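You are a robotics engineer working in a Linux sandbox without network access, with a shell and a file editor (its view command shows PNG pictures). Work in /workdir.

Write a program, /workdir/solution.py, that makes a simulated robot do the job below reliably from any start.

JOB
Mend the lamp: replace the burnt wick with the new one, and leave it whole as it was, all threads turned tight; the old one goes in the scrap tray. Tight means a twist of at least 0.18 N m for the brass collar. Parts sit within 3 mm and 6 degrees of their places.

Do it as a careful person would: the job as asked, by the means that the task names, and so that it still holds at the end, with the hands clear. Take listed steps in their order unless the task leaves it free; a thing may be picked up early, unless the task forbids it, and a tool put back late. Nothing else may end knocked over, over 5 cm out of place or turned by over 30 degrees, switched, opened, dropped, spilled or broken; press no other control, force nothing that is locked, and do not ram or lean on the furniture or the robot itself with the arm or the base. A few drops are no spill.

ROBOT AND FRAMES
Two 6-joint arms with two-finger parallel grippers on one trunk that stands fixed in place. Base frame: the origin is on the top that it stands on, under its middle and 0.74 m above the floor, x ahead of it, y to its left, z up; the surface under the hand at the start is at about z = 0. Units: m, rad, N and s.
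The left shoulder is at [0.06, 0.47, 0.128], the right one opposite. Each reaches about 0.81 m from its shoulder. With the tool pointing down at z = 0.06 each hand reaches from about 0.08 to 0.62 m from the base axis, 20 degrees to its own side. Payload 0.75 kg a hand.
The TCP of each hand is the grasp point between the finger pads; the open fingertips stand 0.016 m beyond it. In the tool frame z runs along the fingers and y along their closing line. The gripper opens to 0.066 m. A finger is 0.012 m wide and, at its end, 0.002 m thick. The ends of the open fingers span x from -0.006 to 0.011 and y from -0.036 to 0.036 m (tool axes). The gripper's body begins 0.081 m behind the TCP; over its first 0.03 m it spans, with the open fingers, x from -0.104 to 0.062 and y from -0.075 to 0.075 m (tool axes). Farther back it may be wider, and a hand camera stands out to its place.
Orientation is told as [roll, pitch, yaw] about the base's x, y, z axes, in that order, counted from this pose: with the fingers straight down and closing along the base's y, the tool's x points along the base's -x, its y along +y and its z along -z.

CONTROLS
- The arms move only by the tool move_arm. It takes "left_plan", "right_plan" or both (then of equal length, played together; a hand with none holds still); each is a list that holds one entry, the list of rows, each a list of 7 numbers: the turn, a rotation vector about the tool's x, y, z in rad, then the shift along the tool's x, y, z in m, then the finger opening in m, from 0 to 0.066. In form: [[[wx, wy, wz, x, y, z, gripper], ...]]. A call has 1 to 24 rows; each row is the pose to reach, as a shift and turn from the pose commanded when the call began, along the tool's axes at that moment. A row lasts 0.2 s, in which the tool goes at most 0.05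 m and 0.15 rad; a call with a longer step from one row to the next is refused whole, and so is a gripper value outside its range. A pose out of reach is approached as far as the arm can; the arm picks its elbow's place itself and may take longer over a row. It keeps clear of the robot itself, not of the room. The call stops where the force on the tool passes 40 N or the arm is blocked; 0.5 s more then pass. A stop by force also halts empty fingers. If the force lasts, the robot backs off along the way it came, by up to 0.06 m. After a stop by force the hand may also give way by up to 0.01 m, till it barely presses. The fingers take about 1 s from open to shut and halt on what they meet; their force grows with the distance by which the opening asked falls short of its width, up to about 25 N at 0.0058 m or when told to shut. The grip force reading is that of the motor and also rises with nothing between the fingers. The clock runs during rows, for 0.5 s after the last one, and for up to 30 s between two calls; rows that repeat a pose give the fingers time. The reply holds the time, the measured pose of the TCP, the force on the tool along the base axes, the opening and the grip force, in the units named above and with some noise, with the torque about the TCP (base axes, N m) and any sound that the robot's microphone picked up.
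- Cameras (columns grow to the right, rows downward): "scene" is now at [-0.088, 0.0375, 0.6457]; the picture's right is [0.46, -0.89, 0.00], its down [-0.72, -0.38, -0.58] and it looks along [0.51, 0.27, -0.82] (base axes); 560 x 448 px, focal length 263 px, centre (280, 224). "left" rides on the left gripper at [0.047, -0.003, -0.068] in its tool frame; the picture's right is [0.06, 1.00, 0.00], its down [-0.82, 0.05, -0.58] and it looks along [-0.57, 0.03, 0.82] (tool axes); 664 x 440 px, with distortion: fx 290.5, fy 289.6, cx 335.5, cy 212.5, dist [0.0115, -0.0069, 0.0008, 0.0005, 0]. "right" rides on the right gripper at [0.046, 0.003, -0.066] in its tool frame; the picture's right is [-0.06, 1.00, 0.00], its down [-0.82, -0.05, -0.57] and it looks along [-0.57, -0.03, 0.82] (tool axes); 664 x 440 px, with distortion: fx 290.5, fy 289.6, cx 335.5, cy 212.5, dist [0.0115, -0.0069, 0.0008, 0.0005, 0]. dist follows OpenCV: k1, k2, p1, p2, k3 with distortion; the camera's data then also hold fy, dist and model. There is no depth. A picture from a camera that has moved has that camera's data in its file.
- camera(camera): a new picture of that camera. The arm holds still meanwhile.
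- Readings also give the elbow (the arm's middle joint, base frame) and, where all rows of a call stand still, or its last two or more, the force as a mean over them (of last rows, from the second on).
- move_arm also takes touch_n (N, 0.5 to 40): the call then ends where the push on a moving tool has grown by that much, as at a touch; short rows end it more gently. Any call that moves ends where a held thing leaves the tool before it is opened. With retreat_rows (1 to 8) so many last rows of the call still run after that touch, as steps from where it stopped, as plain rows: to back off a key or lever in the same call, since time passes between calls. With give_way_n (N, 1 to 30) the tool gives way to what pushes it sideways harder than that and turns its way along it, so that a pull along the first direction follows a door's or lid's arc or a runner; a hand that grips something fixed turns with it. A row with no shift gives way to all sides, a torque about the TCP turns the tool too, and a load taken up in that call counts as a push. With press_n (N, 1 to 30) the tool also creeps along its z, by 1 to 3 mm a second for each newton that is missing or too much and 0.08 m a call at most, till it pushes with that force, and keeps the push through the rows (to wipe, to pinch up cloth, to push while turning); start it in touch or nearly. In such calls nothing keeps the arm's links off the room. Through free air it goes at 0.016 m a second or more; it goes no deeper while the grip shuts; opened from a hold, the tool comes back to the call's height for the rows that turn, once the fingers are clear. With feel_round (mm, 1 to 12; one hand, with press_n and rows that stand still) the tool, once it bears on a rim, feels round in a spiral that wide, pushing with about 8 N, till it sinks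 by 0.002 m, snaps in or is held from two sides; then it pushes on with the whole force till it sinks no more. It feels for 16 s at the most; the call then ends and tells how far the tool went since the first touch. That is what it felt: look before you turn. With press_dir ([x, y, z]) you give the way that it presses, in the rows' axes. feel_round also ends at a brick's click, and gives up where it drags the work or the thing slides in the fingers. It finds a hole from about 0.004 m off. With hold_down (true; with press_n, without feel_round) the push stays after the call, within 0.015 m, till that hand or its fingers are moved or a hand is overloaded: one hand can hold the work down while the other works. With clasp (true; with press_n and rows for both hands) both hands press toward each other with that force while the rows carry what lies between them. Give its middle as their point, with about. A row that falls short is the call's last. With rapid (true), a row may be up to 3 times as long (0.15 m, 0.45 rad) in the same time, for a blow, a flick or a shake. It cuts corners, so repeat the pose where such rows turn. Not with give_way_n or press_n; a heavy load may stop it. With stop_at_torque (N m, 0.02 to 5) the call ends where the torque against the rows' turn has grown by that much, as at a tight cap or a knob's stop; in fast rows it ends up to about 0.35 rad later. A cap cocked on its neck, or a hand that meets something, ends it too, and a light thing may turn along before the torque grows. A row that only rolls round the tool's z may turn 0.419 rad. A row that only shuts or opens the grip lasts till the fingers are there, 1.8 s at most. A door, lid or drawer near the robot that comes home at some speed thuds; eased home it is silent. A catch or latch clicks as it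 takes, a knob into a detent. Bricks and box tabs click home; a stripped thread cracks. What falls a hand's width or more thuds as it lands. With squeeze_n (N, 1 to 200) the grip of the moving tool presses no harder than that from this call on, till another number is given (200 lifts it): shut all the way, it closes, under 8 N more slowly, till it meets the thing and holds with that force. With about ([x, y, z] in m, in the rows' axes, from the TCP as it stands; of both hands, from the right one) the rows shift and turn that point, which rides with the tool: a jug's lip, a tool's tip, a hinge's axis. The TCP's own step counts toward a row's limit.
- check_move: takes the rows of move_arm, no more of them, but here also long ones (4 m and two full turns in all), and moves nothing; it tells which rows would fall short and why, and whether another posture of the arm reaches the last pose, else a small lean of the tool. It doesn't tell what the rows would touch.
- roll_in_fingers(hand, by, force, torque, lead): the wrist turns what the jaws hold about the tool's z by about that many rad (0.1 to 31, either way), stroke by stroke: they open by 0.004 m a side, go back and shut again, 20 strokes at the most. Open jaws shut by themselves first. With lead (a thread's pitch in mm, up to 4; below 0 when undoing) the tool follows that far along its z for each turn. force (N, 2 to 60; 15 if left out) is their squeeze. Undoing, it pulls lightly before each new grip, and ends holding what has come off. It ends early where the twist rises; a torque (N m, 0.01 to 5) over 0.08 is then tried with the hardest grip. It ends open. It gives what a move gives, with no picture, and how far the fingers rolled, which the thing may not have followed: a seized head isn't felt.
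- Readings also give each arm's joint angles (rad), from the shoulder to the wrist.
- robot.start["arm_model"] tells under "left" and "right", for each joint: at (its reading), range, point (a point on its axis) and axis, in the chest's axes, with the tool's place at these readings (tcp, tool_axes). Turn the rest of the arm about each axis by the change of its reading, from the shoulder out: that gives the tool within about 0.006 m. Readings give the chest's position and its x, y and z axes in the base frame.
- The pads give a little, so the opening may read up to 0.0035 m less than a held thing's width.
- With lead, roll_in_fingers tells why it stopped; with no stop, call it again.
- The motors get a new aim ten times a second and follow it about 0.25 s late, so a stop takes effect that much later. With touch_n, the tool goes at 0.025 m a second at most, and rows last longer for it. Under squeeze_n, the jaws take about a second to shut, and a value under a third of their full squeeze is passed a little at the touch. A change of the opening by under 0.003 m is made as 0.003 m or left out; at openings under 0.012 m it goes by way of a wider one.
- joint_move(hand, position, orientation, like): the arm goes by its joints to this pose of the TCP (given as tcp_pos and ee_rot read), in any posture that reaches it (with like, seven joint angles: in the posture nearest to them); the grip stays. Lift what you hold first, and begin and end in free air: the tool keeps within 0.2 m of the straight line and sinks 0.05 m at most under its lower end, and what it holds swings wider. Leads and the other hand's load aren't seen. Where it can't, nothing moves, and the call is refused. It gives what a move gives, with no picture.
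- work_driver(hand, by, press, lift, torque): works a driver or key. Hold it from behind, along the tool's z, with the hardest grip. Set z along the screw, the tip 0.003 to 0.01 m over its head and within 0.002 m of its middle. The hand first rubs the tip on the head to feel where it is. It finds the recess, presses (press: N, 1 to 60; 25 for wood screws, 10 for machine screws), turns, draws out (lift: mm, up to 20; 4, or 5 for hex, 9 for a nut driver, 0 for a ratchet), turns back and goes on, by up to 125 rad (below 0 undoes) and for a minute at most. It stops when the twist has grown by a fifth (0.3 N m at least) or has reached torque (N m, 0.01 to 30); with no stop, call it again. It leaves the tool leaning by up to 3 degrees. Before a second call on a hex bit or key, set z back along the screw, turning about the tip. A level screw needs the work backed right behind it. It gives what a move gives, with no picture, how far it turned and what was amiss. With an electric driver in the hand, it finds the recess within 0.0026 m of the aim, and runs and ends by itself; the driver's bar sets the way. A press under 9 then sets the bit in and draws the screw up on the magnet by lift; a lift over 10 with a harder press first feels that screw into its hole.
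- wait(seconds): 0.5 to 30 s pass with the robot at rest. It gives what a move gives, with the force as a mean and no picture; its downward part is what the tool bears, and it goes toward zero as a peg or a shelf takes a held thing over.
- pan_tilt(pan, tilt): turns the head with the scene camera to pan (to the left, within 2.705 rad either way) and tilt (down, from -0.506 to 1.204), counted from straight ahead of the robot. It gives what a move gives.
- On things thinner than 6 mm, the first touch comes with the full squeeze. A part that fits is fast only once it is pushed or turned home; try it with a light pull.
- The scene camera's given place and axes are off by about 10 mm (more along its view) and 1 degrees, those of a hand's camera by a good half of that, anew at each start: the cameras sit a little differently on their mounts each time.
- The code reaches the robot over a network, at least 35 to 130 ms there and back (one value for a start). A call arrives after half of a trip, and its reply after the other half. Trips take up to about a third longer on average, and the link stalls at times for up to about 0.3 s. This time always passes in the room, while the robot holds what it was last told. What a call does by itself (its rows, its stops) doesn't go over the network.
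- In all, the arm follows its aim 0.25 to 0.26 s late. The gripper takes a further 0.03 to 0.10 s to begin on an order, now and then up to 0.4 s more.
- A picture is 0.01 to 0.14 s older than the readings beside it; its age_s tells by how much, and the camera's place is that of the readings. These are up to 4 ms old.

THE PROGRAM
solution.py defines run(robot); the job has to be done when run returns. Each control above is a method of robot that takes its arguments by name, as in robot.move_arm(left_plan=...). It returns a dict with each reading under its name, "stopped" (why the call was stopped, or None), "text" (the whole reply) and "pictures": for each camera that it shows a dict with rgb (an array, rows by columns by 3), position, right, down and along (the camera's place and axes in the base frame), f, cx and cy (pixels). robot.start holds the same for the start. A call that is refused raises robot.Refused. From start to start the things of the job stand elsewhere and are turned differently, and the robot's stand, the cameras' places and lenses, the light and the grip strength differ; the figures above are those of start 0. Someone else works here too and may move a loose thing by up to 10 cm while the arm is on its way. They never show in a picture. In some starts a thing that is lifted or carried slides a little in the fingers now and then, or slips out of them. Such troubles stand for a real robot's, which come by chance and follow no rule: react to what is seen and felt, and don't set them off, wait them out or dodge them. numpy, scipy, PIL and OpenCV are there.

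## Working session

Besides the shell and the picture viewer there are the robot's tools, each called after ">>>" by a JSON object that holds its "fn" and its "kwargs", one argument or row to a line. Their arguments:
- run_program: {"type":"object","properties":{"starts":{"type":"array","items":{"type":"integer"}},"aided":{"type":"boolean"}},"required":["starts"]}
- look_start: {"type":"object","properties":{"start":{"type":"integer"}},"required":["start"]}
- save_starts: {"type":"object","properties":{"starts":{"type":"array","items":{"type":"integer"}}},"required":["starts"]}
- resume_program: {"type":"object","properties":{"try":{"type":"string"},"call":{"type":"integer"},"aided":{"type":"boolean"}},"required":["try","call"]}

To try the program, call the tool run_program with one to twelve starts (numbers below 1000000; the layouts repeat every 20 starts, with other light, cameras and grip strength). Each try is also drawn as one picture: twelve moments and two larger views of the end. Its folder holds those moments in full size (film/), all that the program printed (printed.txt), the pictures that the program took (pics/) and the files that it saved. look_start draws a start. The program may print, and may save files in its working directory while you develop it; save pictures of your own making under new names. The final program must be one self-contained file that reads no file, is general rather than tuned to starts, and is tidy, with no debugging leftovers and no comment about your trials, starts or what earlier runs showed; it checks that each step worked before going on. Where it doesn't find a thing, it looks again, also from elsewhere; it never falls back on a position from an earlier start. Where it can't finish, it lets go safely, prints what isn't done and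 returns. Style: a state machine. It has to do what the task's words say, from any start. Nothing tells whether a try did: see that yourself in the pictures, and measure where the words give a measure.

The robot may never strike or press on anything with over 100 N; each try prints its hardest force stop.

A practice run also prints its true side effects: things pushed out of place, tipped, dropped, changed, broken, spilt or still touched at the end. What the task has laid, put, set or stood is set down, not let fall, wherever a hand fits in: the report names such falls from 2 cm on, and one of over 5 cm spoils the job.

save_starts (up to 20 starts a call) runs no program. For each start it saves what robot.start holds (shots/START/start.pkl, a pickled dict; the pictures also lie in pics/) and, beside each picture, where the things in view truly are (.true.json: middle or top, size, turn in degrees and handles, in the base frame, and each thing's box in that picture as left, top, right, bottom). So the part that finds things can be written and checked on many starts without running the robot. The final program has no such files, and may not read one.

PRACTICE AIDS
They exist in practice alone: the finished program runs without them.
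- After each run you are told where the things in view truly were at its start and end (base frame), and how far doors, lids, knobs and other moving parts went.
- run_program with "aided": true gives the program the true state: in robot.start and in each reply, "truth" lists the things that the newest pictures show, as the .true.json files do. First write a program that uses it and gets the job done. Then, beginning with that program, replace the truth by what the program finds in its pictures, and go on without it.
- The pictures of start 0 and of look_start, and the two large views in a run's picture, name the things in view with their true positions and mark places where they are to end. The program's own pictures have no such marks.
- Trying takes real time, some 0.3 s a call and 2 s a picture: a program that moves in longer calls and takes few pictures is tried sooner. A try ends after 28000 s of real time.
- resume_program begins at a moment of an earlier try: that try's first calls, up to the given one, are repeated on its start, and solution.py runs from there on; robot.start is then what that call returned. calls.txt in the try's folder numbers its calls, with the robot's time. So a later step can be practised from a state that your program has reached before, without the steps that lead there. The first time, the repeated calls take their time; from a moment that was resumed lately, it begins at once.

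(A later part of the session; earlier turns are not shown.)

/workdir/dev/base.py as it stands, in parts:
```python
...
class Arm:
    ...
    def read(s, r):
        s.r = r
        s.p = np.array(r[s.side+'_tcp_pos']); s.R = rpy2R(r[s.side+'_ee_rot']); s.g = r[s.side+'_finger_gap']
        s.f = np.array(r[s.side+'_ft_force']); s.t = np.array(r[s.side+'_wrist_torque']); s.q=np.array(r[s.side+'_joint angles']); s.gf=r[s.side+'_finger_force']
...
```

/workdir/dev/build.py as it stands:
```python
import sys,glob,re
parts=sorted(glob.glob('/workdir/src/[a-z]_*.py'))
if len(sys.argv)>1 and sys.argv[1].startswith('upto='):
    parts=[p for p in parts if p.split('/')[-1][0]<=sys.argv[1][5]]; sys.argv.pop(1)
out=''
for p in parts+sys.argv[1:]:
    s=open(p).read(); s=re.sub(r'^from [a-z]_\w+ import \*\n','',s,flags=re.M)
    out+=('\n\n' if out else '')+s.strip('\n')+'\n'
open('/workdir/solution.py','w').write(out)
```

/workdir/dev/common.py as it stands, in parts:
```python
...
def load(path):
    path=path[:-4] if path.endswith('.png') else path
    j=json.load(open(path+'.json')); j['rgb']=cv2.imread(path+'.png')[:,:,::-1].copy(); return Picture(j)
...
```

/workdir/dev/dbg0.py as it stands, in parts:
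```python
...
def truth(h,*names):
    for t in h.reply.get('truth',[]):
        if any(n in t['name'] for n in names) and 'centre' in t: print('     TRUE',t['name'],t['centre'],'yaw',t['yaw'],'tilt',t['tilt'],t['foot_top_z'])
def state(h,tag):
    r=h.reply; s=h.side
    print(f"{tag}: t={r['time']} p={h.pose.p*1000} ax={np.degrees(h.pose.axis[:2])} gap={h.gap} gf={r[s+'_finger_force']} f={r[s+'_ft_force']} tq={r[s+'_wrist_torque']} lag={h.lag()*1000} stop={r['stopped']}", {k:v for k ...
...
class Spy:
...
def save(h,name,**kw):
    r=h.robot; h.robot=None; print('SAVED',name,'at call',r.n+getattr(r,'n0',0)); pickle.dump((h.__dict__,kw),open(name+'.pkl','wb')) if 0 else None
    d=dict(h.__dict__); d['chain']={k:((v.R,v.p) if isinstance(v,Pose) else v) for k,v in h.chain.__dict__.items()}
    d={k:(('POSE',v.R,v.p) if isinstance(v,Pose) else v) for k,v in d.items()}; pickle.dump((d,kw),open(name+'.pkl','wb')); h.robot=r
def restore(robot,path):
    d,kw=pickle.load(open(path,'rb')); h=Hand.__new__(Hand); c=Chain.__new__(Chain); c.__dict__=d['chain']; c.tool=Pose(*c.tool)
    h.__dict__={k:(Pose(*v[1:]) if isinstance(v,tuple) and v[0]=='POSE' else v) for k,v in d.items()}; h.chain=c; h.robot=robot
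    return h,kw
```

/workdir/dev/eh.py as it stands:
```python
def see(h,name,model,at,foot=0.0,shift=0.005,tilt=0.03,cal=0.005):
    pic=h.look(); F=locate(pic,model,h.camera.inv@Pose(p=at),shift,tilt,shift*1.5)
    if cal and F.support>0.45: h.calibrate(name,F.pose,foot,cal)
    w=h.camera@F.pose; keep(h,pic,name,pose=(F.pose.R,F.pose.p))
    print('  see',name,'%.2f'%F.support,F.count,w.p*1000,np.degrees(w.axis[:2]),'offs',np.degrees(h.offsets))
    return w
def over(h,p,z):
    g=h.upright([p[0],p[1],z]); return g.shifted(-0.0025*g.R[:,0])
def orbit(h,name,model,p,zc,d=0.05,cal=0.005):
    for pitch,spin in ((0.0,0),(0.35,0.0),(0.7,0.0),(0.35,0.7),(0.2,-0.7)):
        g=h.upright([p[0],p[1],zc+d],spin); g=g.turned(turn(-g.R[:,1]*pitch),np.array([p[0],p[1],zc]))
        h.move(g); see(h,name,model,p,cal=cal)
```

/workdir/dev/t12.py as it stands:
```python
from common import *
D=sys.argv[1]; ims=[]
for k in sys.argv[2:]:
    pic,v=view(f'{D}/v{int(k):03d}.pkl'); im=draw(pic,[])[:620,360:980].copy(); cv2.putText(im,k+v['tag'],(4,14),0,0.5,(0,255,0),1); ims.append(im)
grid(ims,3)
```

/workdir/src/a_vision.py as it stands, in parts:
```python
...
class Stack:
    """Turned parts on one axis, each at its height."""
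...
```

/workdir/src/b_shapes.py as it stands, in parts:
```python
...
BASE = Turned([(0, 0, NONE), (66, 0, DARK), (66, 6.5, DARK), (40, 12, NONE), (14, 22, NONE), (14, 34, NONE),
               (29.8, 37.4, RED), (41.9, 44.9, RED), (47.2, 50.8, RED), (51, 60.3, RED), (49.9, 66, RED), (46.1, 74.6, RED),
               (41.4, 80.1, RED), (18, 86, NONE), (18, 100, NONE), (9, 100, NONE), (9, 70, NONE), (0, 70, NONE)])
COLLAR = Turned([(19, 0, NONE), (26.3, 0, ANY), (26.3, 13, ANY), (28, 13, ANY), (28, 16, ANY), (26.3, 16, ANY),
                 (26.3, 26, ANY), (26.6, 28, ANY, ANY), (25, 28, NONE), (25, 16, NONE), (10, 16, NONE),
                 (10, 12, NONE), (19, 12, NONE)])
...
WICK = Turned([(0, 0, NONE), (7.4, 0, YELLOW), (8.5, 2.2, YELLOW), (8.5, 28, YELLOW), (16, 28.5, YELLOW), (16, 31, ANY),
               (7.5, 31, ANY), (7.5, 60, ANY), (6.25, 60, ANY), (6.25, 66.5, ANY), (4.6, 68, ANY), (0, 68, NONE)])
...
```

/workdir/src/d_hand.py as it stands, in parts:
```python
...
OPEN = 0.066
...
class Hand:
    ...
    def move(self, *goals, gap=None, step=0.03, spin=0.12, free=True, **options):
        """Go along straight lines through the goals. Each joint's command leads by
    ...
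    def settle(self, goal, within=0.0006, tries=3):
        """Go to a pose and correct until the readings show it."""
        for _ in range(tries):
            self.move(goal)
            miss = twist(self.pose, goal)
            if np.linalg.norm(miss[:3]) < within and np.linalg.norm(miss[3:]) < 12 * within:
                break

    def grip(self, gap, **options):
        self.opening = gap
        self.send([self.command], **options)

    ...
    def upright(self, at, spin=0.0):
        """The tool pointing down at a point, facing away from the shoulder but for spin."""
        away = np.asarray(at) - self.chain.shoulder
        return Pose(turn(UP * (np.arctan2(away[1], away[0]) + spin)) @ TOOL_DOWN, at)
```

```bash
cd /workdir; sed -i "s/r.n+getattr(r,'n0',0)/r.n/" dev/dbg0.py; python3 dev/build.py dev/dbg0.py dev/eh.py dev/e4.py; python3 -c "import ast;ast.parse(open('solution.py').read())"
```

```text
(no output)
```

>>> {"fn": "run_program", "kwargs": {
  "starts": [0],
  "aided": true
}}

```text
start 0: the program ran to its end; ended at 79 s after 70 calls; force stops 0; side effects: none; picture: runs/006_start0/film.png
truly, at the start (base frame, m): new wick middle [0.294, 0.007, 0.034], turned -172.0 degrees; flame cone middle [0.295, 0.15, 0.124], turned -90.0 degrees; glass chimney middle [0.295, 0.15, 0.174], turned -90.0 degrees; brass collar middle [0.295, 0.15, 0.105], turned -90.0 degrees; burnt wick middle [0.295, 0.15, 0.106], turned -90.0 degrees; lamp scrap top [0.255, 0.46, 0.004], turned -90.0 degrees; oil lamp base middle [0.295, 0.15, 0.05], turned -90.0 degrees; scrap tray middle [0.255, 0.46, 0.011], turned -90.0 degrees; leaflet middle [0.513, 0.164, 0.133], turned -97.0 degrees; wick holder middle [0.235, -0.15, 0.017],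 turned -90.0 degrees
truly, at the end (base frame, m): new wick middle [0.294, 0.007, 0.034], turned -172.0 degrees; flame cone middle [0.171, 0.286, 0.018], turned -97.0 degrees; glass chimney middle [0.311, 0.313, 0.068], turned -68.0 degrees; brass collar middle [0.295, 0.153, 0.106], turned -166.0 degrees; burnt wick middle [0.295, 0.153, 0.106], turned -87.0 degrees; lamp scrap top [0.255, 0.46, 0.004], turned -90.0 degrees; oil lamp base middle [0.295, 0.153, 0.05], turned -87.0 degrees; leaflet middle [0.513, 0.164, 0.133], turned -97.0 degrees; wick holder middle [0.235, -0.15, 0.017], turned -90.0 degrees; scrap tray middle [0.255, 0.46, 0.011], turned -90.0 degrees
.151, 0.105] yaw -63.0 tilt 0 [0.091, 0.119]
     TRUE oil lamp base [0.294, 0.151, 0.05] yaw -89.0 tilt 0 [0.0, 0.1]
turn -1.5: t=67.7 p=[292.4 145.5 109.4] ax=[-0.0  0.6] gap=0.0522 gf=24.5 f=[0.7, 1.7, -4.1] tq=[0.22, 0.06, -0.09] lag=[-9.1 18.3 17.4 -3.2  9.1 -7.9] stop=None 
     TRUE brass collar [0.293, 0.149, 0.105] yaw -35.0 tilt 0 [0.091, 0.119]
     TRUE oil lamp base [0.293, 0.149, 0.05] yaw -88.0 tilt 0 [0.0, 0.1]
turn -1.0: t=69.4 p=[291.3 145.0 109.8] ax=[-0.4  0.3] gap=0.0522 gf=24.5 f=[-2.0, 1.1, -4.8] tq=[0.18, 0.05, -0.09] lag=[  1.7  17.7  17.9   4.4   9.6 -10.3] stop=None 
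     TRUE brass collar [0.294, 0.147, 0.105] yaw -6.0 tilt 0 [0.091, 0.119]
     TRUE oil lamp base [0.294, 0.147, 0.05] yaw -87.0 tilt 0 [0.0, 0.1]
turn 0.0: t=71.8 p=[289.2 143.9 109.9] ax=[-0.6  0.2] gap=0.052 gf=24.9 f=[-2.3, 1.6, -6.0] tq=[-0.04, 0.48, -0.01] lag=[ 3.6 17.4 19.5 13.1  8.8 -9.3] stop=None 
     TRUE brass collar [0.295, 0.146, 0.106] yaw 51.0 tilt 0 [0.092, 0.12]
     TRUE oil lamp base [0.295, 0.146, 0.05] yaw -87.0 tilt 0 [0.0, 0.1]
turn 1.0: t=74.1 p=[288.2 141.2 110.0] ax=[-0.5 -0.2] gap=0.052 gf=24.1 f=[-4.0, 2.7, -8.9] tq=[-0.55, 0.04, -0.02] lag=[10.2 17.7 18.9 15.1  1.2 -4.9] stop=None 
     TRUE brass collar [0.295, 0.147, 0.106] yaw 108.0 tilt 0 [0.092, 0.12]
     TRUE oil lamp base [0.295, 0.147, 0.05] yaw -87.0 tilt 0 [0.0, 0.1]
turn 2.0: t=76.5 p=[289.2 142.9 110.8] ax=[-0.5  0.3] gap=0.0522 gf=24.8 f=[-3.1, 0.8, -11.5] tq=[-0.25, -0.17, -0.03] lag=[ 8.2 20.2 15.8 10.0  0.1 -5.5] stop=None 
     TRUE brass collar [0.294, 0.151, 0.106] yaw 165.0 tilt 0 [0.092, 0.12]
     TRUE oil lamp base [0.294, 0.151, 0.05] yaw -87.0 tilt 0 [0.0, 0.1]
turn 2.5: t=78.1 p=[291.0 143.6 111.0] ax=[-0.4  0.2] gap=0.0522 gf=24.5 f=[-2.0, 1.0, -8.6] tq=[0.06, 0.36, -0.06] lag=[  3.4  20.4  15.6  10.2   8.0 -12.4] stop=None 
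     TRUE brass collar [0.295, 0.153, 0.106] yaw -166.0 tilt 0 [0.092, 0.12]
     TRUE oil lamp base [0.295, 0.153, 0.05] yaw -87.0 tilt 0 [0.0, 0.1]
open: t=79.1 p=[293.6 144.9 111.3] ax=[-0.3  0.2] gap=0.066 gf=0.0 f=[0.2, 0.3, -2.7] tq=[0.06, 0.11, 0.03] lag=[-3.3 20.5 14.5  9.2  7.3 -1.8] stop=None 
     TRUE brass collar [0.295, 0.153, 0.106] yaw -166.0 tilt 0 [0.092, 0.12]
     TRUE burnt wick [0.295, 0.153, 0.106] yaw -87.0 tilt 0 [0.072, 0.14]
     TRUE oil lamp base [0.295, 0.153, 0.05] yaw -87.0 tilt 0 [0.0, 0.1]
  see lamp 0.63 466 [292.4 148.6   1.1] [-0.8  0.6] offs [ 0.0  0.1 -0.5  1.7  0.7  0.3]
SAVED stroke1 at call 70
```

```bash
cd /workdir; tail -52 runs/006_start0/printed.txt | cut -c1-230; cat runs/006_start0/replies.txt | tail -5
```

```text
set: t=42.3 p=[171.8 278.0  30.4] ax=[-0.0 -0.2] gap=0.034 gf=14.7 f=[-0.7, -0.7, 7.9] tq=[0.24, -0.02, -0.01] lag=[-3.6 -7.3 -0.9  8.2  9.9 -6.4] stop=None 
     TRUE flame cone [0.171, 0.286, 0.018] yaw -96.0 tilt 0 [0.0, 0.035]
set: t=43.1 p=[172.2 277.2  27.7] ax=[ 0.1 -0.4] gap=0.0342 gf=14.9 f=[0.5, 1.3, 12.6] tq=[0.2, 0.11, 0.12] lag=[-12.7 -10.7  -3.3   8.1  11.8  -2.2] stop=None 
     TRUE flame cone [0.171, 0.286, 0.018] yaw -96.0 tilt 0 [0.0, 0.035]
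open: t=44.3 p=[170.5 277.7  25.4] ax=[-0.0 -0.1] gap=0.066 gf=0.1 f=[0.8, -0.5, 4.0] tq=[0.16, 0.08, -0.01] lag=[-7.2 -5.2  1.7  7.8  5.4 -1.4] stop=None 
     TRUE flame cone [0.171, 0.286, 0.018] yaw -97.0 tilt 0 [0.0, 0.035]
  see lamp 0.76 352 [293.2 143.8  -0.2] [ 0.0 -0.1] offs [-0.0 -0.2 -0.1  1.4  0.4 -0.0]
  see lamp 0.71 397 [293.0 143.9  -0.1] [ 0.1 -0.0] offs [-0.0 -0.2 -0.2  1.4  0.4 -0.0]
down: t=55.2 p=[292.6 145.3 110.2] ax=[-0.2  0.4] gap=0.066 gf=0.1 f=[-0.8, 0.7, -4.4] tq=[-0.09, -0.16, -0.07] lag=[-1.7 17.1 15.5 -0.4  3.9 -2.8] stop=None 
  see lamp 0.68 466 [293.4 143.8   1.0] [-0.2  0.1] offs [-0.0 -0.1 -0.2  1.4  0.4 -0.0]
SAVED atcollar at call 55
wound: t=60.4 p=[293.9 142.8 109.4] ax=[ 0.1 -0.4] gap=0.066 gf=0.0 f=[2.6, -3.1, -1.1] tq=[0.04, -0.08, 0.0] lag=[-3.3 17.2  4.8  3.0  1.9  2.9] stop=None 
  see lamp 0.68 486 [291.2 145.0  -0.2] [-1.1 -0.1] offs [ 0.0  0.1 -0.5  1.7  0.7  0.3]
grip: t=62.7 p=[294.9 143.1 109.5] ax=[-0.0 -0.2] gap=0.0524 gf=25.1 f=[4.1, -5.6, -0.7] tq=[0.27, 0.01, 0.06] lag=[-5.7 17.3  5.0 -1.7  2.3  5.2] stop=None 
     TRUE brass collar [0.295, 0.15, 0.105] yaw -90.0 tilt 0 [0.091, 0.119]
     TRUE oil lamp base [0.295, 0.15, 0.05] yaw -90.0 tilt 0 [0.0, 0.1]
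turn -2.4: t=63.5 p=[294.0 144.4 109.3] ax=[0.3 0.1] gap=0.0524 gf=24.7 f=[8.5, -9.2, 0.8] tq=[-0.22, 0.08, -0.05] lag=[-10.5  17.7  -1.4   0.3  -9.3  -4.0] stop=None 
     TRUE brass collar [0.294, 0.151, 0.105] yaw -85.0 tilt 0 [0.091, 0.119]
     TRUE oil lamp base [0.294, 0.151, 0.05] yaw -89.0 tilt 0 [0.0, 0.1]
turn -2.3: t=64.4 p=[293.6 145.4 109.5] ax=[0.1 0.3] gap=0.0522 gf=24.5 f=[2.7, -3.2, -6.7] tq=[0.0, -0.21, -0.06] lag=[-11.3  16.6  12.3  -3.0  -5.4 -12.1] stop=None 
     TRUE brass collar [0.294, 0.151, 0.105] yaw -80.0 tilt 0 [0.091, 0.119]
     TRUE oil lamp base [0.294, 0.151, 0.05] yaw -89.0 tilt 0 [0.0, 0.1]
turn -2.2: t=65.2 p=[293.6 145.7 109.5] ax=[0.1 0.5] gap=0.0522 gf=24.3 f=[-1.5, 4.6, -8.8] tq=[-0.43, -0.14, -0.1] lag=[-11.4  16.4  16.8  -3.8   2.8  -9.9] stop=None 
     TRUE brass collar [0.294, 0.151, 0.105] yaw -74.0 tilt 0 [0.091, 0.119]
     TRUE oil lamp base [0.294, 0.151, 0.05] yaw -89.0 tilt 0 [0.0, 0.1]
turn -2.0: t=66.1 p=[293.6 145.9 109.6] ax=[-0.0  0.4] gap=0.0522 gf=24.6 f=[-2.3, 4.7, -8.2] tq=[-0.36, -0.19, -0.11] lag=[-12.5  17.4  17.1  -2.0   8.0  -8.5] stop=None 
     TRUE brass collar [0.294, 0.151, 0.105] yaw -63.0 tilt 0 [0.091, 0.119]
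     TRUE oil lamp base [0.294, 0.151, 0.05] yaw -89.0 tilt 0 [0.0, 0.1]
turn -1.5: t=67.7 p=[292.4 145.5 109.4] ax=[-0.0  0.6] gap=0.0522 gf=24.5 f=[0.7, 1.7, -4.1] tq=[0.22, 0.06, -0.09] lag=[-9.1 18.3 17.4 -3.2  9.1 -7.9] stop=None 
     TRUE brass collar [0.293, 0.149, 0.105] yaw -35.0 tilt 0 [0.091, 0.119]
     TRUE oil lamp base [0.293, 0.149, 0.05] yaw -88.0 tilt 0 [0.0, 0.1]
turn -1.0: t=69.4 p=[291.3 145.0 109.8] ax=[-0.4  0.3] gap=0.0522 gf=24.5 f=[-2.0, 1.1, -4.8] tq=[0.18, 0.05, -0.09] lag=[  1.7  17.7  17.9   4.4   9.6 -10.3] stop=None 
     TRUE brass collar [0.294, 0.147, 0.105] yaw -6.0 tilt 0 [0.091, 0.119]
     TRUE oil lamp base [0.294, 0.147, 0.05] yaw -87.0 tilt 0 [0.0, 0.1]
turn 0.0: t=71.8 p=[289.2 143.9 109.9] ax=[-0.6  0.2] gap=0.052 gf=24.9 f=[-2.3, 1.6, -6.0] tq=[-0.04, 0.48, -0.01] lag=[ 3.6 17.4 19.5 13.1  8.8 -9.3] stop=None 
     TRUE brass collar [0.295, 0.146, 0.106] yaw 51.0 tilt 0 [0.092, 0.12]
     TRUE oil lamp base [0.295, 0.146, 0.05] yaw -87.0 tilt 0 [0.0, 0.1]
turn 1.0: t=74.1 p=[288.2 141.2 110.0] ax=[-0.5 -0.2] gap=0.052 gf=24.1 f=[-4.0, 2.7, -8.9] tq=[-0.55, 0.04, -0.02] lag=[10.2 17.7 18.9 15.1  1.2 -4.9] stop=None 
     TRUE brass collar [0.295, 0.147, 0.106] yaw 108.0 tilt 0 [0.092, 0.12]
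     TRUE oil lamp base [0.295, 0.147, 0.05] yaw -87.0 tilt 0 [0.0, 0.1]
turn 2.0: t=76.5 p=[289.2 142.9 110.8] ax=[-0.5  0.3] gap=0.0522 gf=24.8 f=[-3.1, 0.8, -11.5] tq=[-0.25, -0.17, -0.03] lag=[ 8.2 20.2 15.8 10.0  0.1 -5.5] stop=None 
     TRUE brass collar [0.294, 0.151, 0.106] yaw 165.0 tilt 0 [0.092, 0.12]
     TRUE oil lamp base [0.294, 0.151, 0.05] yaw -87.0 tilt 0 [0.0, 0.1]
turn 2.5: t=78.1 p=[291.0 143.6 111.0] ax=[-0.4  0.2] gap=0.0522 gf=24.5 f=[-2.0, 1.0, -8.6] tq=[0.06, 0.36, -0.06] lag=[  3.4  20.4  15.6  10.2   8.0 -12.4] stop=None 
     TRUE brass collar [0.295, 0.153, 0.106] yaw -166.0 tilt 0 [0.092, 0.12]
     TRUE oil lamp base [0.295, 0.153, 0.05] yaw -87.0 tilt 0 [0.0, 0.1]
open: t=79.1 p=[293.6 144.9 111.3] ax=[-0.3  0.2] gap=0.066 gf=0.0 f=[0.2, 0.3, -2.7] tq=[0.06, 0.11, 0.03] lag=[-3.3 20.5 14.5  9.2  7.3 -1.8] stop=None 
     TRUE brass collar [0.295, 0.153, 0.106] yaw -166.0 tilt 0 [0.092, 0.12]
     TRUE burnt wick [0.295, 0.153, 0.106] yaw -87.0 tilt 0 [0.072, 0.14]
     TRUE oil lamp base [0.295, 0.153, 0.05] yaw -87.0 tilt 0 [0.0, 0.1]
  see lamp 0.63 466 [292.4 148.6   1.1] [-0.8  0.6] offs [ 0.0  0.1 -0.5  1.7  0.7  0.3]
SAVED stroke1 at call 70
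66 move_arm {} []
67 move_arm {} []
68 move_arm {} []
69 move_arm {} []
70 camera {'camera': 'left'} []
```

View /workdir/runs/006_start0/film.png

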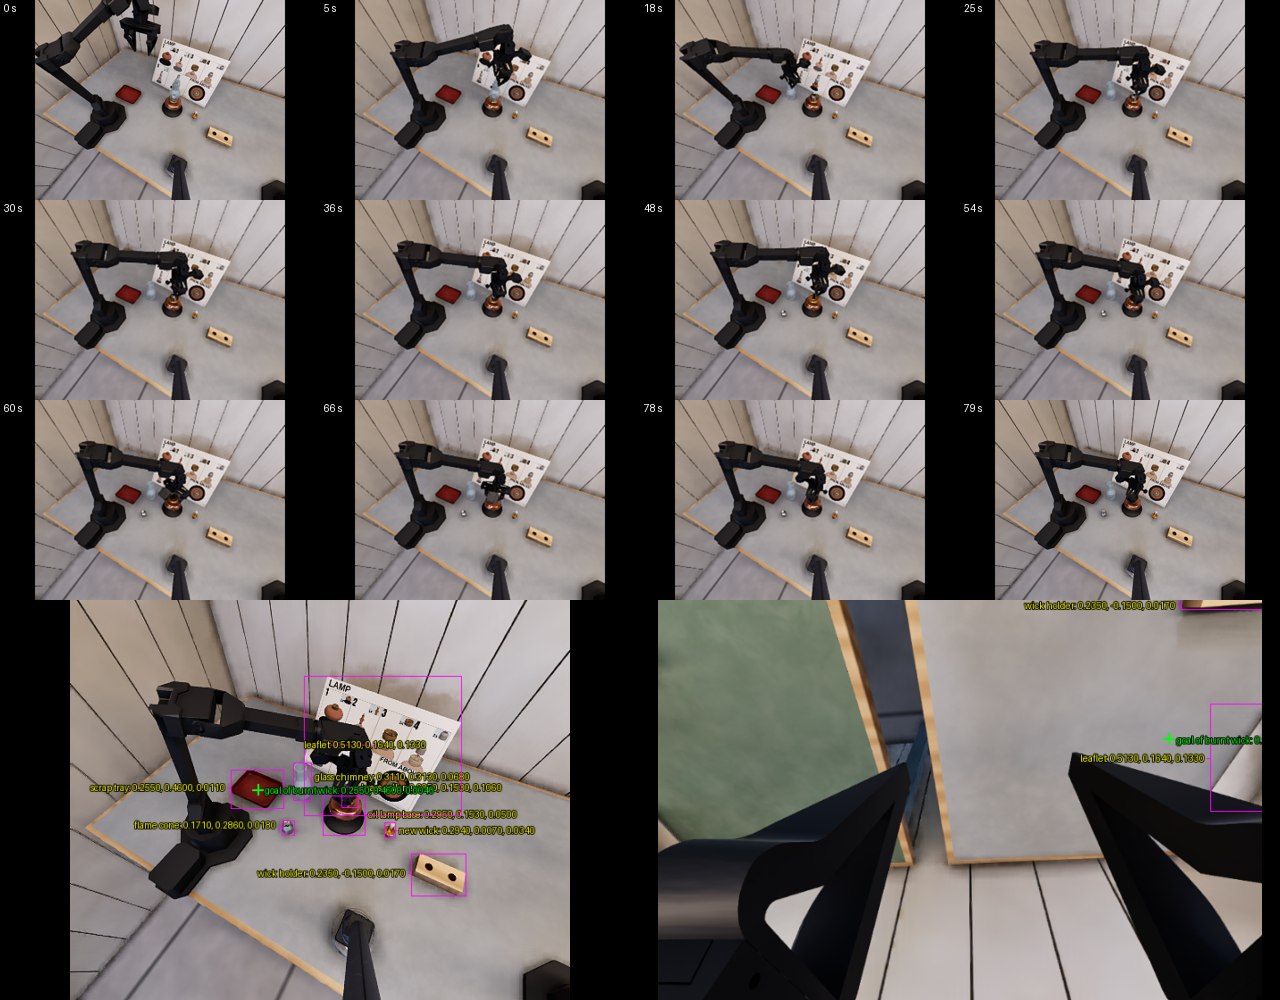

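```bash
cd /workdir; ls runs/006_start0 | head -50; cat > dev/e5.py <<'EOF'
def run(robot):
    robot=Spy(robot); robot.n=70; h,kw=restore(robot,'/workdir/runs/006_start0/stroke1.pkl'); L=kw['L']
    B=Stack((BASE,0),(COLLAR,.092),(WICK,.072))
    dz=0.001
    def at(spin,dz=0): return h.upright([L[0],L[1],0.110+dz],spin)
    for k in range(3):
        h.move(at(-2.5,dz),spin=0.14); state(h,'wound'); L=see(h,'lamp%d'%k,B,L).p
        h.settle(at(-2.5,dz)); state(h,'wound')
        h.grip(0.0,squeeze_n=200); state(h,'grip'); truth(h,'collar','base')
        for a in (-1.5,-0.5,0.5,1.5,2.5):
            h.move(at(a,dz+(a+2.5)*0.002/6.28),free=False); state(h,'turn %.1f'%a); truth(h,'collar','base')
        dz+=0.0016
        h.move(at(a,dz+0.004),free=False); state(h,'pull'); truth(h,'collar','base')
        h.move(at(a,dz),free=False); state(h,'back'); truth(h,'collar','base')
        h.grip(OPEN); state(h,'open'); truth(h,'collar','base','burnt')
        L=see(h,'lampb%d'%k,B,L).p
        save(h,'stroke%d'%(k+2),L=L)
EOF
python3 dev/build.py dev/dbg0.py dev/eh.py dev/e5.py
```

```text
atcollar.pkl
calls.txt
film
film.png
pics
printed.txt
replies.txt
solution.py
stroke1.pkl
v001.pkl
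v002.pkl
v003.pkl
v004.pkl
v005.pkl
v006.pkl
v007.pkl
v008.pkl
v009.pkl
v010.pkl
v011.pkl
v012.pkl
v013.pkl
v014.pkl
v015.pkl
v016.pkl
```

>>> {"fn": "resume_program", "kwargs": {
  "try": "006_start0",
  "call": 70,
  "aided": true
}}

```text
start 0: the program crashed; ended at 79 s after 0 calls; force stops 0; side effects: none; picture: runs/007_start0/film.png
truly, at the start (base frame, m): new wick middle [0.294, 0.007, 0.034], turned -172.0 degrees; flame cone middle [0.295, 0.15, 0.124], turned -90.0 degrees; glass chimney middle [0.295, 0.15, 0.174], turned -90.0 degrees; brass collar middle [0.295, 0.15, 0.105], turned -90.0 degrees; burnt wick middle [0.295, 0.15, 0.106], turned -90.0 degrees; lamp scrap top [0.255, 0.46, 0.004], turned -90.0 degrees; oil lamp base middle [0.295, 0.15, 0.05], turned -90.0 degrees; scrap tray middle [0.255, 0.46, 0.011], turned -90.0 degrees; leaflet middle [0.513, 0.164, 0.133], turned -97.0 degrees; wick holder middle [0.235, -0.15, 0.017], turned -90.0 degrees
truly, at the end (base frame, m): new wick middle [0.294, 0.007, 0.034], turned -172.0 degrees; flame cone middle [0.171, 0.286, 0.018], turned -97.0 degrees; glass chimney middle [0.311, 0.313, 0.068], turned -68.0 degrees; brass collar middle [0.295, 0.153, 0.106], turned -166.0 degrees; burnt wick middle [0.295, 0.153, 0.106], turned -87.0 degrees; lamp scrap top [0.255, 0.46, 0.004], turned -90.0 degrees; oil lamp base middle [0.295, 0.153, 0.05], turned -87.0 degrees; leaflet middle [0.513, 0.164, 0.133], turned -97.0 degrees; wick holder middle [0.235, -0.15, 0.017], turned -90.0 degrees; scrap tray middle [0.255, 0.46, 0.011], turned -90.0 degrees
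Traceback (most recent call last):
  File "solution.py", line 656, in run
    h.move(at(-2.5,dz),spin=0.14); state(h,'wound'); L=see(h,'lamp%d'%k,B,L).p
    ~~~~~~^^^^^^^^^^^^^^^^^^^^^^^
  File "solution.py", line 517, in move
    raise Trouble("a pose is out of reach")
<run_path>.Trouble: a pose is out of reach
```

```bash
cd /workdir; sed -i "s/h.move(at(-2.5,dz),spin=0.14)/h.move(at(0,dz),at(-2.5,dz),spin=0.14)/" dev/e5.py; python3 dev/build.py dev/dbg0.py dev/eh.py dev/e5.py; python3 -c "
import pickle
s=pickle.load(open('shots/0/start.pkl','rb')); print(s['arm_model']['left']['range'])"
```

```text
[[-3.05433, 3.05433], [-1.81514, 1.22173], [0.0, 0.0], [0.03491, 3.10669], [-3.05433, 3.05433], [-1.8326, 2.19911], [-3.05433, 3.05433]]
```

>>> {"fn": "resume_program", "kwargs": {
  "try": "006_start0",
  "call": 70,
  "aided": true
}}

```text
start 0: the program ran to its end; ended at 164 s after 48 calls; force stops 0; side effects: none; picture: runs/008_start0/film.png
truly, at the start (base frame, m): new wick middle [0.294, 0.007, 0.034], turned -172.0 degrees; flame cone middle [0.295, 0.15, 0.124], turned -90.0 degrees; glass chimney middle [0.295, 0.15, 0.174], turned -90.0 degrees; brass collar middle [0.295, 0.15, 0.105], turned -90.0 degrees; burnt wick middle [0.295, 0.15, 0.106], turned -90.0 degrees; lamp scrap top [0.255, 0.46, 0.004], turned -90.0 degrees; oil lamp base middle [0.295, 0.15, 0.05], turned -90.0 degrees; scrap tray middle [0.255, 0.46, 0.011], turned -90.0 degrees; leaflet middle [0.513, 0.164, 0.133], turned -97.0 degrees; wick holder middle [0.235, -0.15, 0.017], turned -90.0 degrees
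truly, at the end (base frame, m): new wick middle [0.294, 0.007, 0.034], turned -172.0 degrees; flame cone middle [0.171, 0.286, 0.018], turned -97.0 degrees; glass chimney middle [0.311, 0.313, 0.068], turned -68.0 degrees; brass collar middle [0.292, 0.153, 0.111], turned -30.0 degrees; burnt wick middle [0.291, 0.153, 0.106], turned -76.0 degrees; lamp scrap top [0.255, 0.46, 0.004], turned -90.0 degrees; oil lamp base middle [0.291, 0.153, 0.05], turned -77.0 degrees; leaflet middle [0.513, 0.164, 0.133], turned -97.0 degrees; wick holder middle [0.235, -0.15, 0.017], turned -90.0 degrees; scrap tray middle [0.255, 0.46, 0.011], turned -90.0 degrees
 [0.292, 0.153, 0.11] yaw 101.0 tilt 0 [0.096, 0.124]
     TRUE oil lamp base [0.292, 0.153, 0.05] yaw -76.0 tilt 0 [0.0, 0.1]
turn -0.5: t=153.4 p=[286.5 147.3 115.9] ax=[ 0.2 -0.3] gap=0.0554 gf=24.9 f=[3.3, -5.8, 2.6] tq=[-0.27, -0.1, -0.04] lag=[-1.4  0.6 -4.2  2.2 -5.3 -6.0] stop=None 
     TRUE brass collar [0.292, 0.153, 0.11] yaw 159.0 tilt 0 [0.096, 0.124]
     TRUE oil lamp base [0.292, 0.153, 0.05] yaw -76.0 tilt 0 [0.0, 0.1]
turn 0.5: t=155.8 p=[287.0 147.7 116.2] ax=[ 0.3 -0.3] gap=0.0554 gf=24.5 f=[5.7, -8.4, 2.9] tq=[0.16, -0.26, -0.03] lag=[ -2.4   5.2  -3.2  -0.1  -9.5 -13.4] stop=None 
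     TRUE brass collar [0.292, 0.153, 0.11] yaw -145.0 tilt 0 [0.096, 0.124]
     TRUE oil lamp base [0.292, 0.153, 0.05] yaw -76.0 tilt 0 [0.0, 0.1]
turn 1.5: t=158.2 p=[286.6 149.1 116.5] ax=[0.1 0.0] gap=0.0554 gf=24.8 f=[3.5, -2.9, 0.7] tq=[-0.13, -0.23, -0.09] lag=[-9.4  5.6 -3.9 -0.1 -1.6 -9.2] stop=None 
     TRUE brass collar [0.292, 0.153, 0.111] yaw -87.0 tilt 0 [0.097, 0.125]
     TRUE oil lamp base [0.292, 0.153, 0.05] yaw -76.0 tilt 0 [0.0, 0.1]
turn 2.5: t=160.5 p=[286.4 149.3 116.6] ax=[0.1 0.1] gap=0.0554 gf=25.3 f=[3.4, -2.9, 5.7] tq=[0.12, 0.24, -0.03] lag=[-9.8  8.6 -2.0 -1.1  9.0 -9.3] stop=None 
     TRUE brass collar [0.292, 0.153, 0.111] yaw -30.0 tilt 0 [0.097, 0.125]
     TRUE oil lamp base [0.292, 0.153, 0.05] yaw -76.0 tilt 0 [0.0, 0.1]
pull: t=161.3 p=[285.0 149.3 119.7] ax=[-0.2  0.3] gap=0.0554 gf=24.9 f=[0.6, -1.5, -5.7] tq=[-0.1, -0.16, -0.02] lag=[-7.9 27.1 15.0  1.2  0.1 -1.7] stop=None 
     TRUE brass collar [0.29, 0.153, 0.114] yaw -29.0 tilt 0 [0.1, 0.128]
     TRUE oil lamp base [0.292, 0.153, 0.05] yaw -76.0 tilt 0 [0.0, 0.1]
back: t=162.1 p=[285.8 148.5 117.6] ax=[ 0.1 -0.1] gap=0.0554 gf=25.0 f=[0.4, -0.3, 3.2] tq=[0.16, 0.03, -0.02] lag=[-4.3  2.2 -3.6  0.7  9.8  4.6] stop=None 
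     TRUE brass collar [0.292, 0.154, 0.111] yaw -30.0 tilt 1 [0.096, 0.126]
     TRUE oil lamp base [0.291, 0.153, 0.05] yaw -77.0 tilt 0 [0.0, 0.1]
open: t=163.5 p=[285.8 148.5 117.5] ax=[ 0.1 -0.1] gap=0.066 gf=0.0 f=[0.5, -0.6, 2.0] tq=[0.05, -0.05, 0.01] lag=[-4.3  2.4 -3.4  0.7  9.5  4.7] stop=None 
     TRUE brass collar [0.292, 0.153, 0.111] yaw -30.0 tilt 0 [0.097, 0.125]
     TRUE burnt wick [0.291, 0.153, 0.106] yaw -76.0 tilt 0 [0.072, 0.14]
     TRUE oil lamp base [0.291, 0.153, 0.05] yaw -77.0 tilt 0 [0.0, 0.1]
  see lampb2 0.55 460 [285.9 150.0  -0.2] [-0.4  0.4] offs [ 0.0 -0.0 -0.1  2.1  0.8  0.0]
SAVED stroke4 at call 118
```

```bash
cd /workdir; grep -v "^     TRUE oil" runs/008_start0/printed.txt | cut -c1-200 | sed 's/stop=None//; s/     TRUE brass collar/   C/' | paste -sd' ' | sed 's/ \(wound\|grip\|turn\|pull\|back\|open\|  see\|SAVED\)/\n\1/g' | sed 's/ax=\[[^]]*\]//; s/lag=\[[^]]*\]//' | cut -c1-220; python3 dev/t12.py runs/008_start0 1 2 3 4 5 6
```

```text
wound: t=87.7 p=[290.3 144.7 109.4]  gap=0.066 gf=0.2 f=[2.6, -2.3, -0.9] tq=[-0.01, -0.11, -0.01]   
  see lamp0 0.69 462 [290.0 148.2   0.4] [-1.0 -0.1] offs [ 0.0  0.0 -0.4  1.8  0.7  0.1]
wound: t=90.8 p=[290.7 146.8 112.0]  gap=0.066 gf=0.0 f=[5.6, -6.8, -1.2] tq=[0.0, -0.1, -0.06]   
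grip: t=92.3 p=[289.8 147.8 111.2]  gap=0.0541 gf=24.5 f=[5.3, -7.5, 0.1] tq=[0.24, -0.02, 0.01]       C [0.295, 0.153, 0.106] yaw -166.0 tilt 0 [0.092, 0.12]
turn -1.5: t=94.7 p=[289.7 147.6 111.5]  gap=0.0541 gf=25.0 f=[2.0, -2.4, -3.6] tq=[-0.38, -0.37, -0.06]       C [0.295, 0.153, 0.107] yaw -109.0 tilt 0 [0.093, 0.121]
turn -0.5: t=97.1 p=[289.3 149.3 112.1]  gap=0.0541 gf=24.7 f=[-2.6, 3.1, -3.5] tq=[-0.14, -0.31, -0.05]       C [0.294, 0.155, 0.107] yaw -52.0 tilt 0 [0.093, 0.121]
turn 0.5: t=99.5 p=[289.8 149.6 112.2]  gap=0.0541 gf=24.7 f=[-3.4, 4.6, 0.5] tq=[-0.35, 0.13, -0.06]       C [0.294, 0.155, 0.107] yaw 6.0 tilt 0 [0.093, 0.121]
turn 1.5: t=101.8 p=[289.9 149.6 111.9]  gap=0.0541 gf=25.2 f=[-1.9, 2.7, 0.5] tq=[-0.05, -0.07, -0.06]       C [0.294, 0.155, 0.108] yaw 62.0 tilt 0 [0.094, 0.122]
turn 2.5: t=104.2 p=[289.5 149.7 112.2]  gap=0.0539 gf=24.8 f=[-0.1, 1.8, -2.3] tq=[0.13, 0.18, -0.13]       C [0.294, 0.155, 0.108] yaw 120.0 tilt 0 [0.094, 0.122]
pull: t=105.0 p=[288.9 150.2 112.5]  gap=0.0539 gf=25.4 f=[1.9, 0.1, -10.4] tq=[-0.11, -0.41, -0.04]       C [0.293, 0.155, 0.108] yaw 120.0 tilt 0 [0.094, 0.122]
back: t=105.8 p=[289.7 149.4 112.4]  gap=0.0541 gf=24.9 f=[1.8, -1.9, -2.3] tq=[0.21, 0.41, -0.05]       C [0.294, 0.154, 0.108] yaw 120.0 tilt 0 [0.094, 0.122]
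open: t=106.7 p=[290.3 148.2 114.6]  gap=0.066 gf=0.1 f=[0.7, -0.8, -2.7] tq=[0.08, 0.16, 0.01]       C [0.294, 0.154, 0.108] yaw 120.0 tilt 0 [0.094, 0.122]      TRUE burnt wick [0.294, 0.154, 0.106] yaw -87.0 tilt 0 [0
  see lampb0 0.61 470 [290.0 150.5   1.7] [-0.6  0.5] offs [ 0.0 -0.0 -0.3  1.9  0.8 -0.1]
SAVED stroke2 at call 86
wound: t=115.8 p=[289.0 151.9 113.2]  gap=0.066 gf=0.0 f=[3.7, -5.6, 0.3] tq=[0.14, 0.0, -0.01]   
  see lamp1 0.58 462 [287.6 150.2   1.4] [-0.7 -0.2] offs [ 0.0 -0.0 -0.2  2.0  0.8  0.1]
wound: t=119.0 p=[286.5 151.5 110.1]  gap=0.066 gf=0.0 f=[0.7, -2.3, 1.6] tq=[0.07, 0.0, -0.03]   
grip: t=120.7 p=[284.9 150.7 110.4]  gap=0.0517 gf=25.0 f=[1.3, -3.7, 5.2] tq=[0.11, 0.06, -0.02]       C [0.294, 0.154, 0.108] yaw 118.0 tilt 0 [0.094, 0.122]
turn -1.5: t=123.0 p=[285.1 149.8 110.7]  gap=0.0517 gf=24.7 f=[-6.0, 5.2, -10.8] tq=[-0.49, -0.19, -0.04]       C [0.293, 0.157, 0.108] yaw 175.0 tilt 0 [0.094, 0.122]
turn -0.5: t=125.4 p=[289.7 151.5 111.2]  gap=0.0517 gf=24.4 f=[4.1, -5.5, -8.5] tq=[0.07, 0.55, 0.0]       C [0.295, 0.16, 0.109] yaw -127.0 tilt 0 [0.095, 0.123]
turn 0.5: t=127.8 p=[289.9 154.6 111.7]  gap=0.0517 gf=25.4 f=[3.3, 1.4, -9.4] tq=[-0.33, 0.0, -0.09]       C [0.291, 0.161, 0.109] yaw -70.0 tilt 1 [0.095, 0.124]
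turn 1.5: t=130.2 p=[289.0 153.1 111.4]  gap=0.0517 gf=25.1 f=[4.1, -4.4, -4.7] tq=[-0.11, 0.03, -0.05]       C [0.291, 0.155, 0.109] yaw -13.0 tilt 0 [0.095, 0.123]
turn 2.5: t=132.5 p=[285.6 151.4 111.7]  gap=0.0517 gf=24.6 f=[-0.6, 2.9, -14.7] tq=[0.01, 0.24, -0.03]       C [0.291, 0.152, 0.109] yaw 44.0 tilt 0 [0.095, 0.124]
pull: t=133.3 p=[285.7 153.5 111.7]  gap=0.0517 gf=24.7 f=[-1.1, 1.2, -17.8] tq=[-0.2, -0.24, -0.01]       C [0.291, 0.154, 0.11] yaw 44.0 tilt 0 [0.096, 0.124]
back: t=134.1 p=[286.9 152.2 112.0]  gap=0.0517 gf=24.9 f=[0.6, 0.6, -12.6] tq=[0.15, 0.43, 0.0]       C [0.292, 0.153, 0.11] yaw 44.0 tilt 0 [0.096, 0.124]
open: t=135.0 p=[288.8 149.8 116.2]  gap=0.0656 gf=0.0 f=[1.4, -0.5, -2.9] tq=[0.14, 0.1, 0.01]       C [0.292, 0.153, 0.109] yaw 44.0 tilt 0 [0.095, 0.123]      TRUE burnt wick [0.292, 0.153, 0.106] yaw -77.0 tilt 0 [0.
  see lampb1 0.53 454 [287.5 149.7   3.7] [-0.4  0.2] offs [ 0.0 -0.0 -0.2  2.0  0.7  0.1]
SAVED stroke3 at call 102
wound: t=144.1 p=[287.4 149.1 114.3]  gap=0.0656 gf=0.1 f=[-2.2, 4.9, -0.1] tq=[0.04, -0.03, 0.01]   
  see lamp2 0.54 467 [285.5 148.8   2.1] [-0.5 -0.2] offs [ 0.0  0.0 -0.1  2.1  0.7  0.1]
wound: t=147.2 p=[285.4 147.8 115.8]  gap=0.0656 gf=0.1 f=[-4.9, 5.4, -1.6] tq=[-0.16, -0.01, 0.02]   
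grip: t=148.7 p=[285.8 148.2 115.7]  gap=0.0554 gf=24.4 f=[-3.2, 4.4, -0.4] tq=[-0.07, -0.19, -0.02]       C [0.292, 0.153, 0.109] yaw 44.0 tilt 0 [0.095, 0.123]
turn -1.5: t=151.0 p=[285.9 147.6 115.9]  gap=0.0554 gf=25.2 f=[2.1, -3.3, 8.8] tq=[0.1, 0.1, -0.04]       C [0.292, 0.153, 0.11] yaw 101.0 tilt 0 [0.096, 0.124]
turn -0.5: t=153.4 p=[286.5 147.3 115.9]  gap=0.0554 gf=24.9 f=[3.3, -5.8, 2.6] tq=[-0.27, -0.1, -0.04]       C [0.292, 0.153, 0.11] yaw 159.0 tilt 0 [0.096, 0.124]
turn 0.5: t=155.8 p=[287.0 147.7 116.2]  gap=0.0554 gf=24.5 f=[5.7, -8.4, 2.9] tq=[0.16, -0.26, -0.03]       C [0.292, 0.153, 0.11] yaw -145.0 tilt 0 [0.096, 0.124]
turn 1.5: t=158.2 p=[286.6 149.1 116.5]  gap=0.0554 gf=24.8 f=[3.5, -2.9, 0.7] tq=[-0.13, -0.23, -0.09]       C [0.292, 0.153, 0.111] yaw -87.0 tilt 0 [0.097, 0.125]
turn 2.5: t=160.5 p=[286.4 149.3 116.6]  gap=0.0554 gf=25.3 f=[3.4, -2.9, 5.7] tq=[0.12, 0.24, -0.03]       C [0.292, 0.153, 0.111] yaw -30.0 tilt 0 [0.097, 0.125]
pull: t=161.3 p=[285.0 149.3 119.7]  gap=0.0554 gf=24.9 f=[0.6, -1.5, -5.7] tq=[-0.1, -0.16, -0.02]       C [0.29, 0.153, 0.114] yaw -29.0 tilt 0 [0.1, 0.128]
back: t=162.1 p=[285.8 148.5 117.6]  gap=0.0554 gf=25.0 f=[0.4, -0.3, 3.2] tq=[0.16, 0.03, -0.02]       C [0.292, 0.154, 0.111] yaw -30.0 tilt 1 [0.096, 0.126]
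open: t=163.5 p=[285.8 148.5 117.5]  gap=0.066 gf=0.0 f=[0.5, -0.6, 2.0] tq=[0.05, -0.05, 0.01]       C [0.292, 0.153, 0.111] yaw -30.0 tilt 0 [0.097, 0.125]      TRUE burnt wick [0.291, 0.153, 0.106] yaw -76.0 tilt 0 [0
  see lampb2 0.55 460 [285.9 150.0  -0.2] [-0.4  0.4] offs [ 0.0 -0.0 -0.1  2.1  0.8  0.0]
SAVED stroke4 at call 118
```

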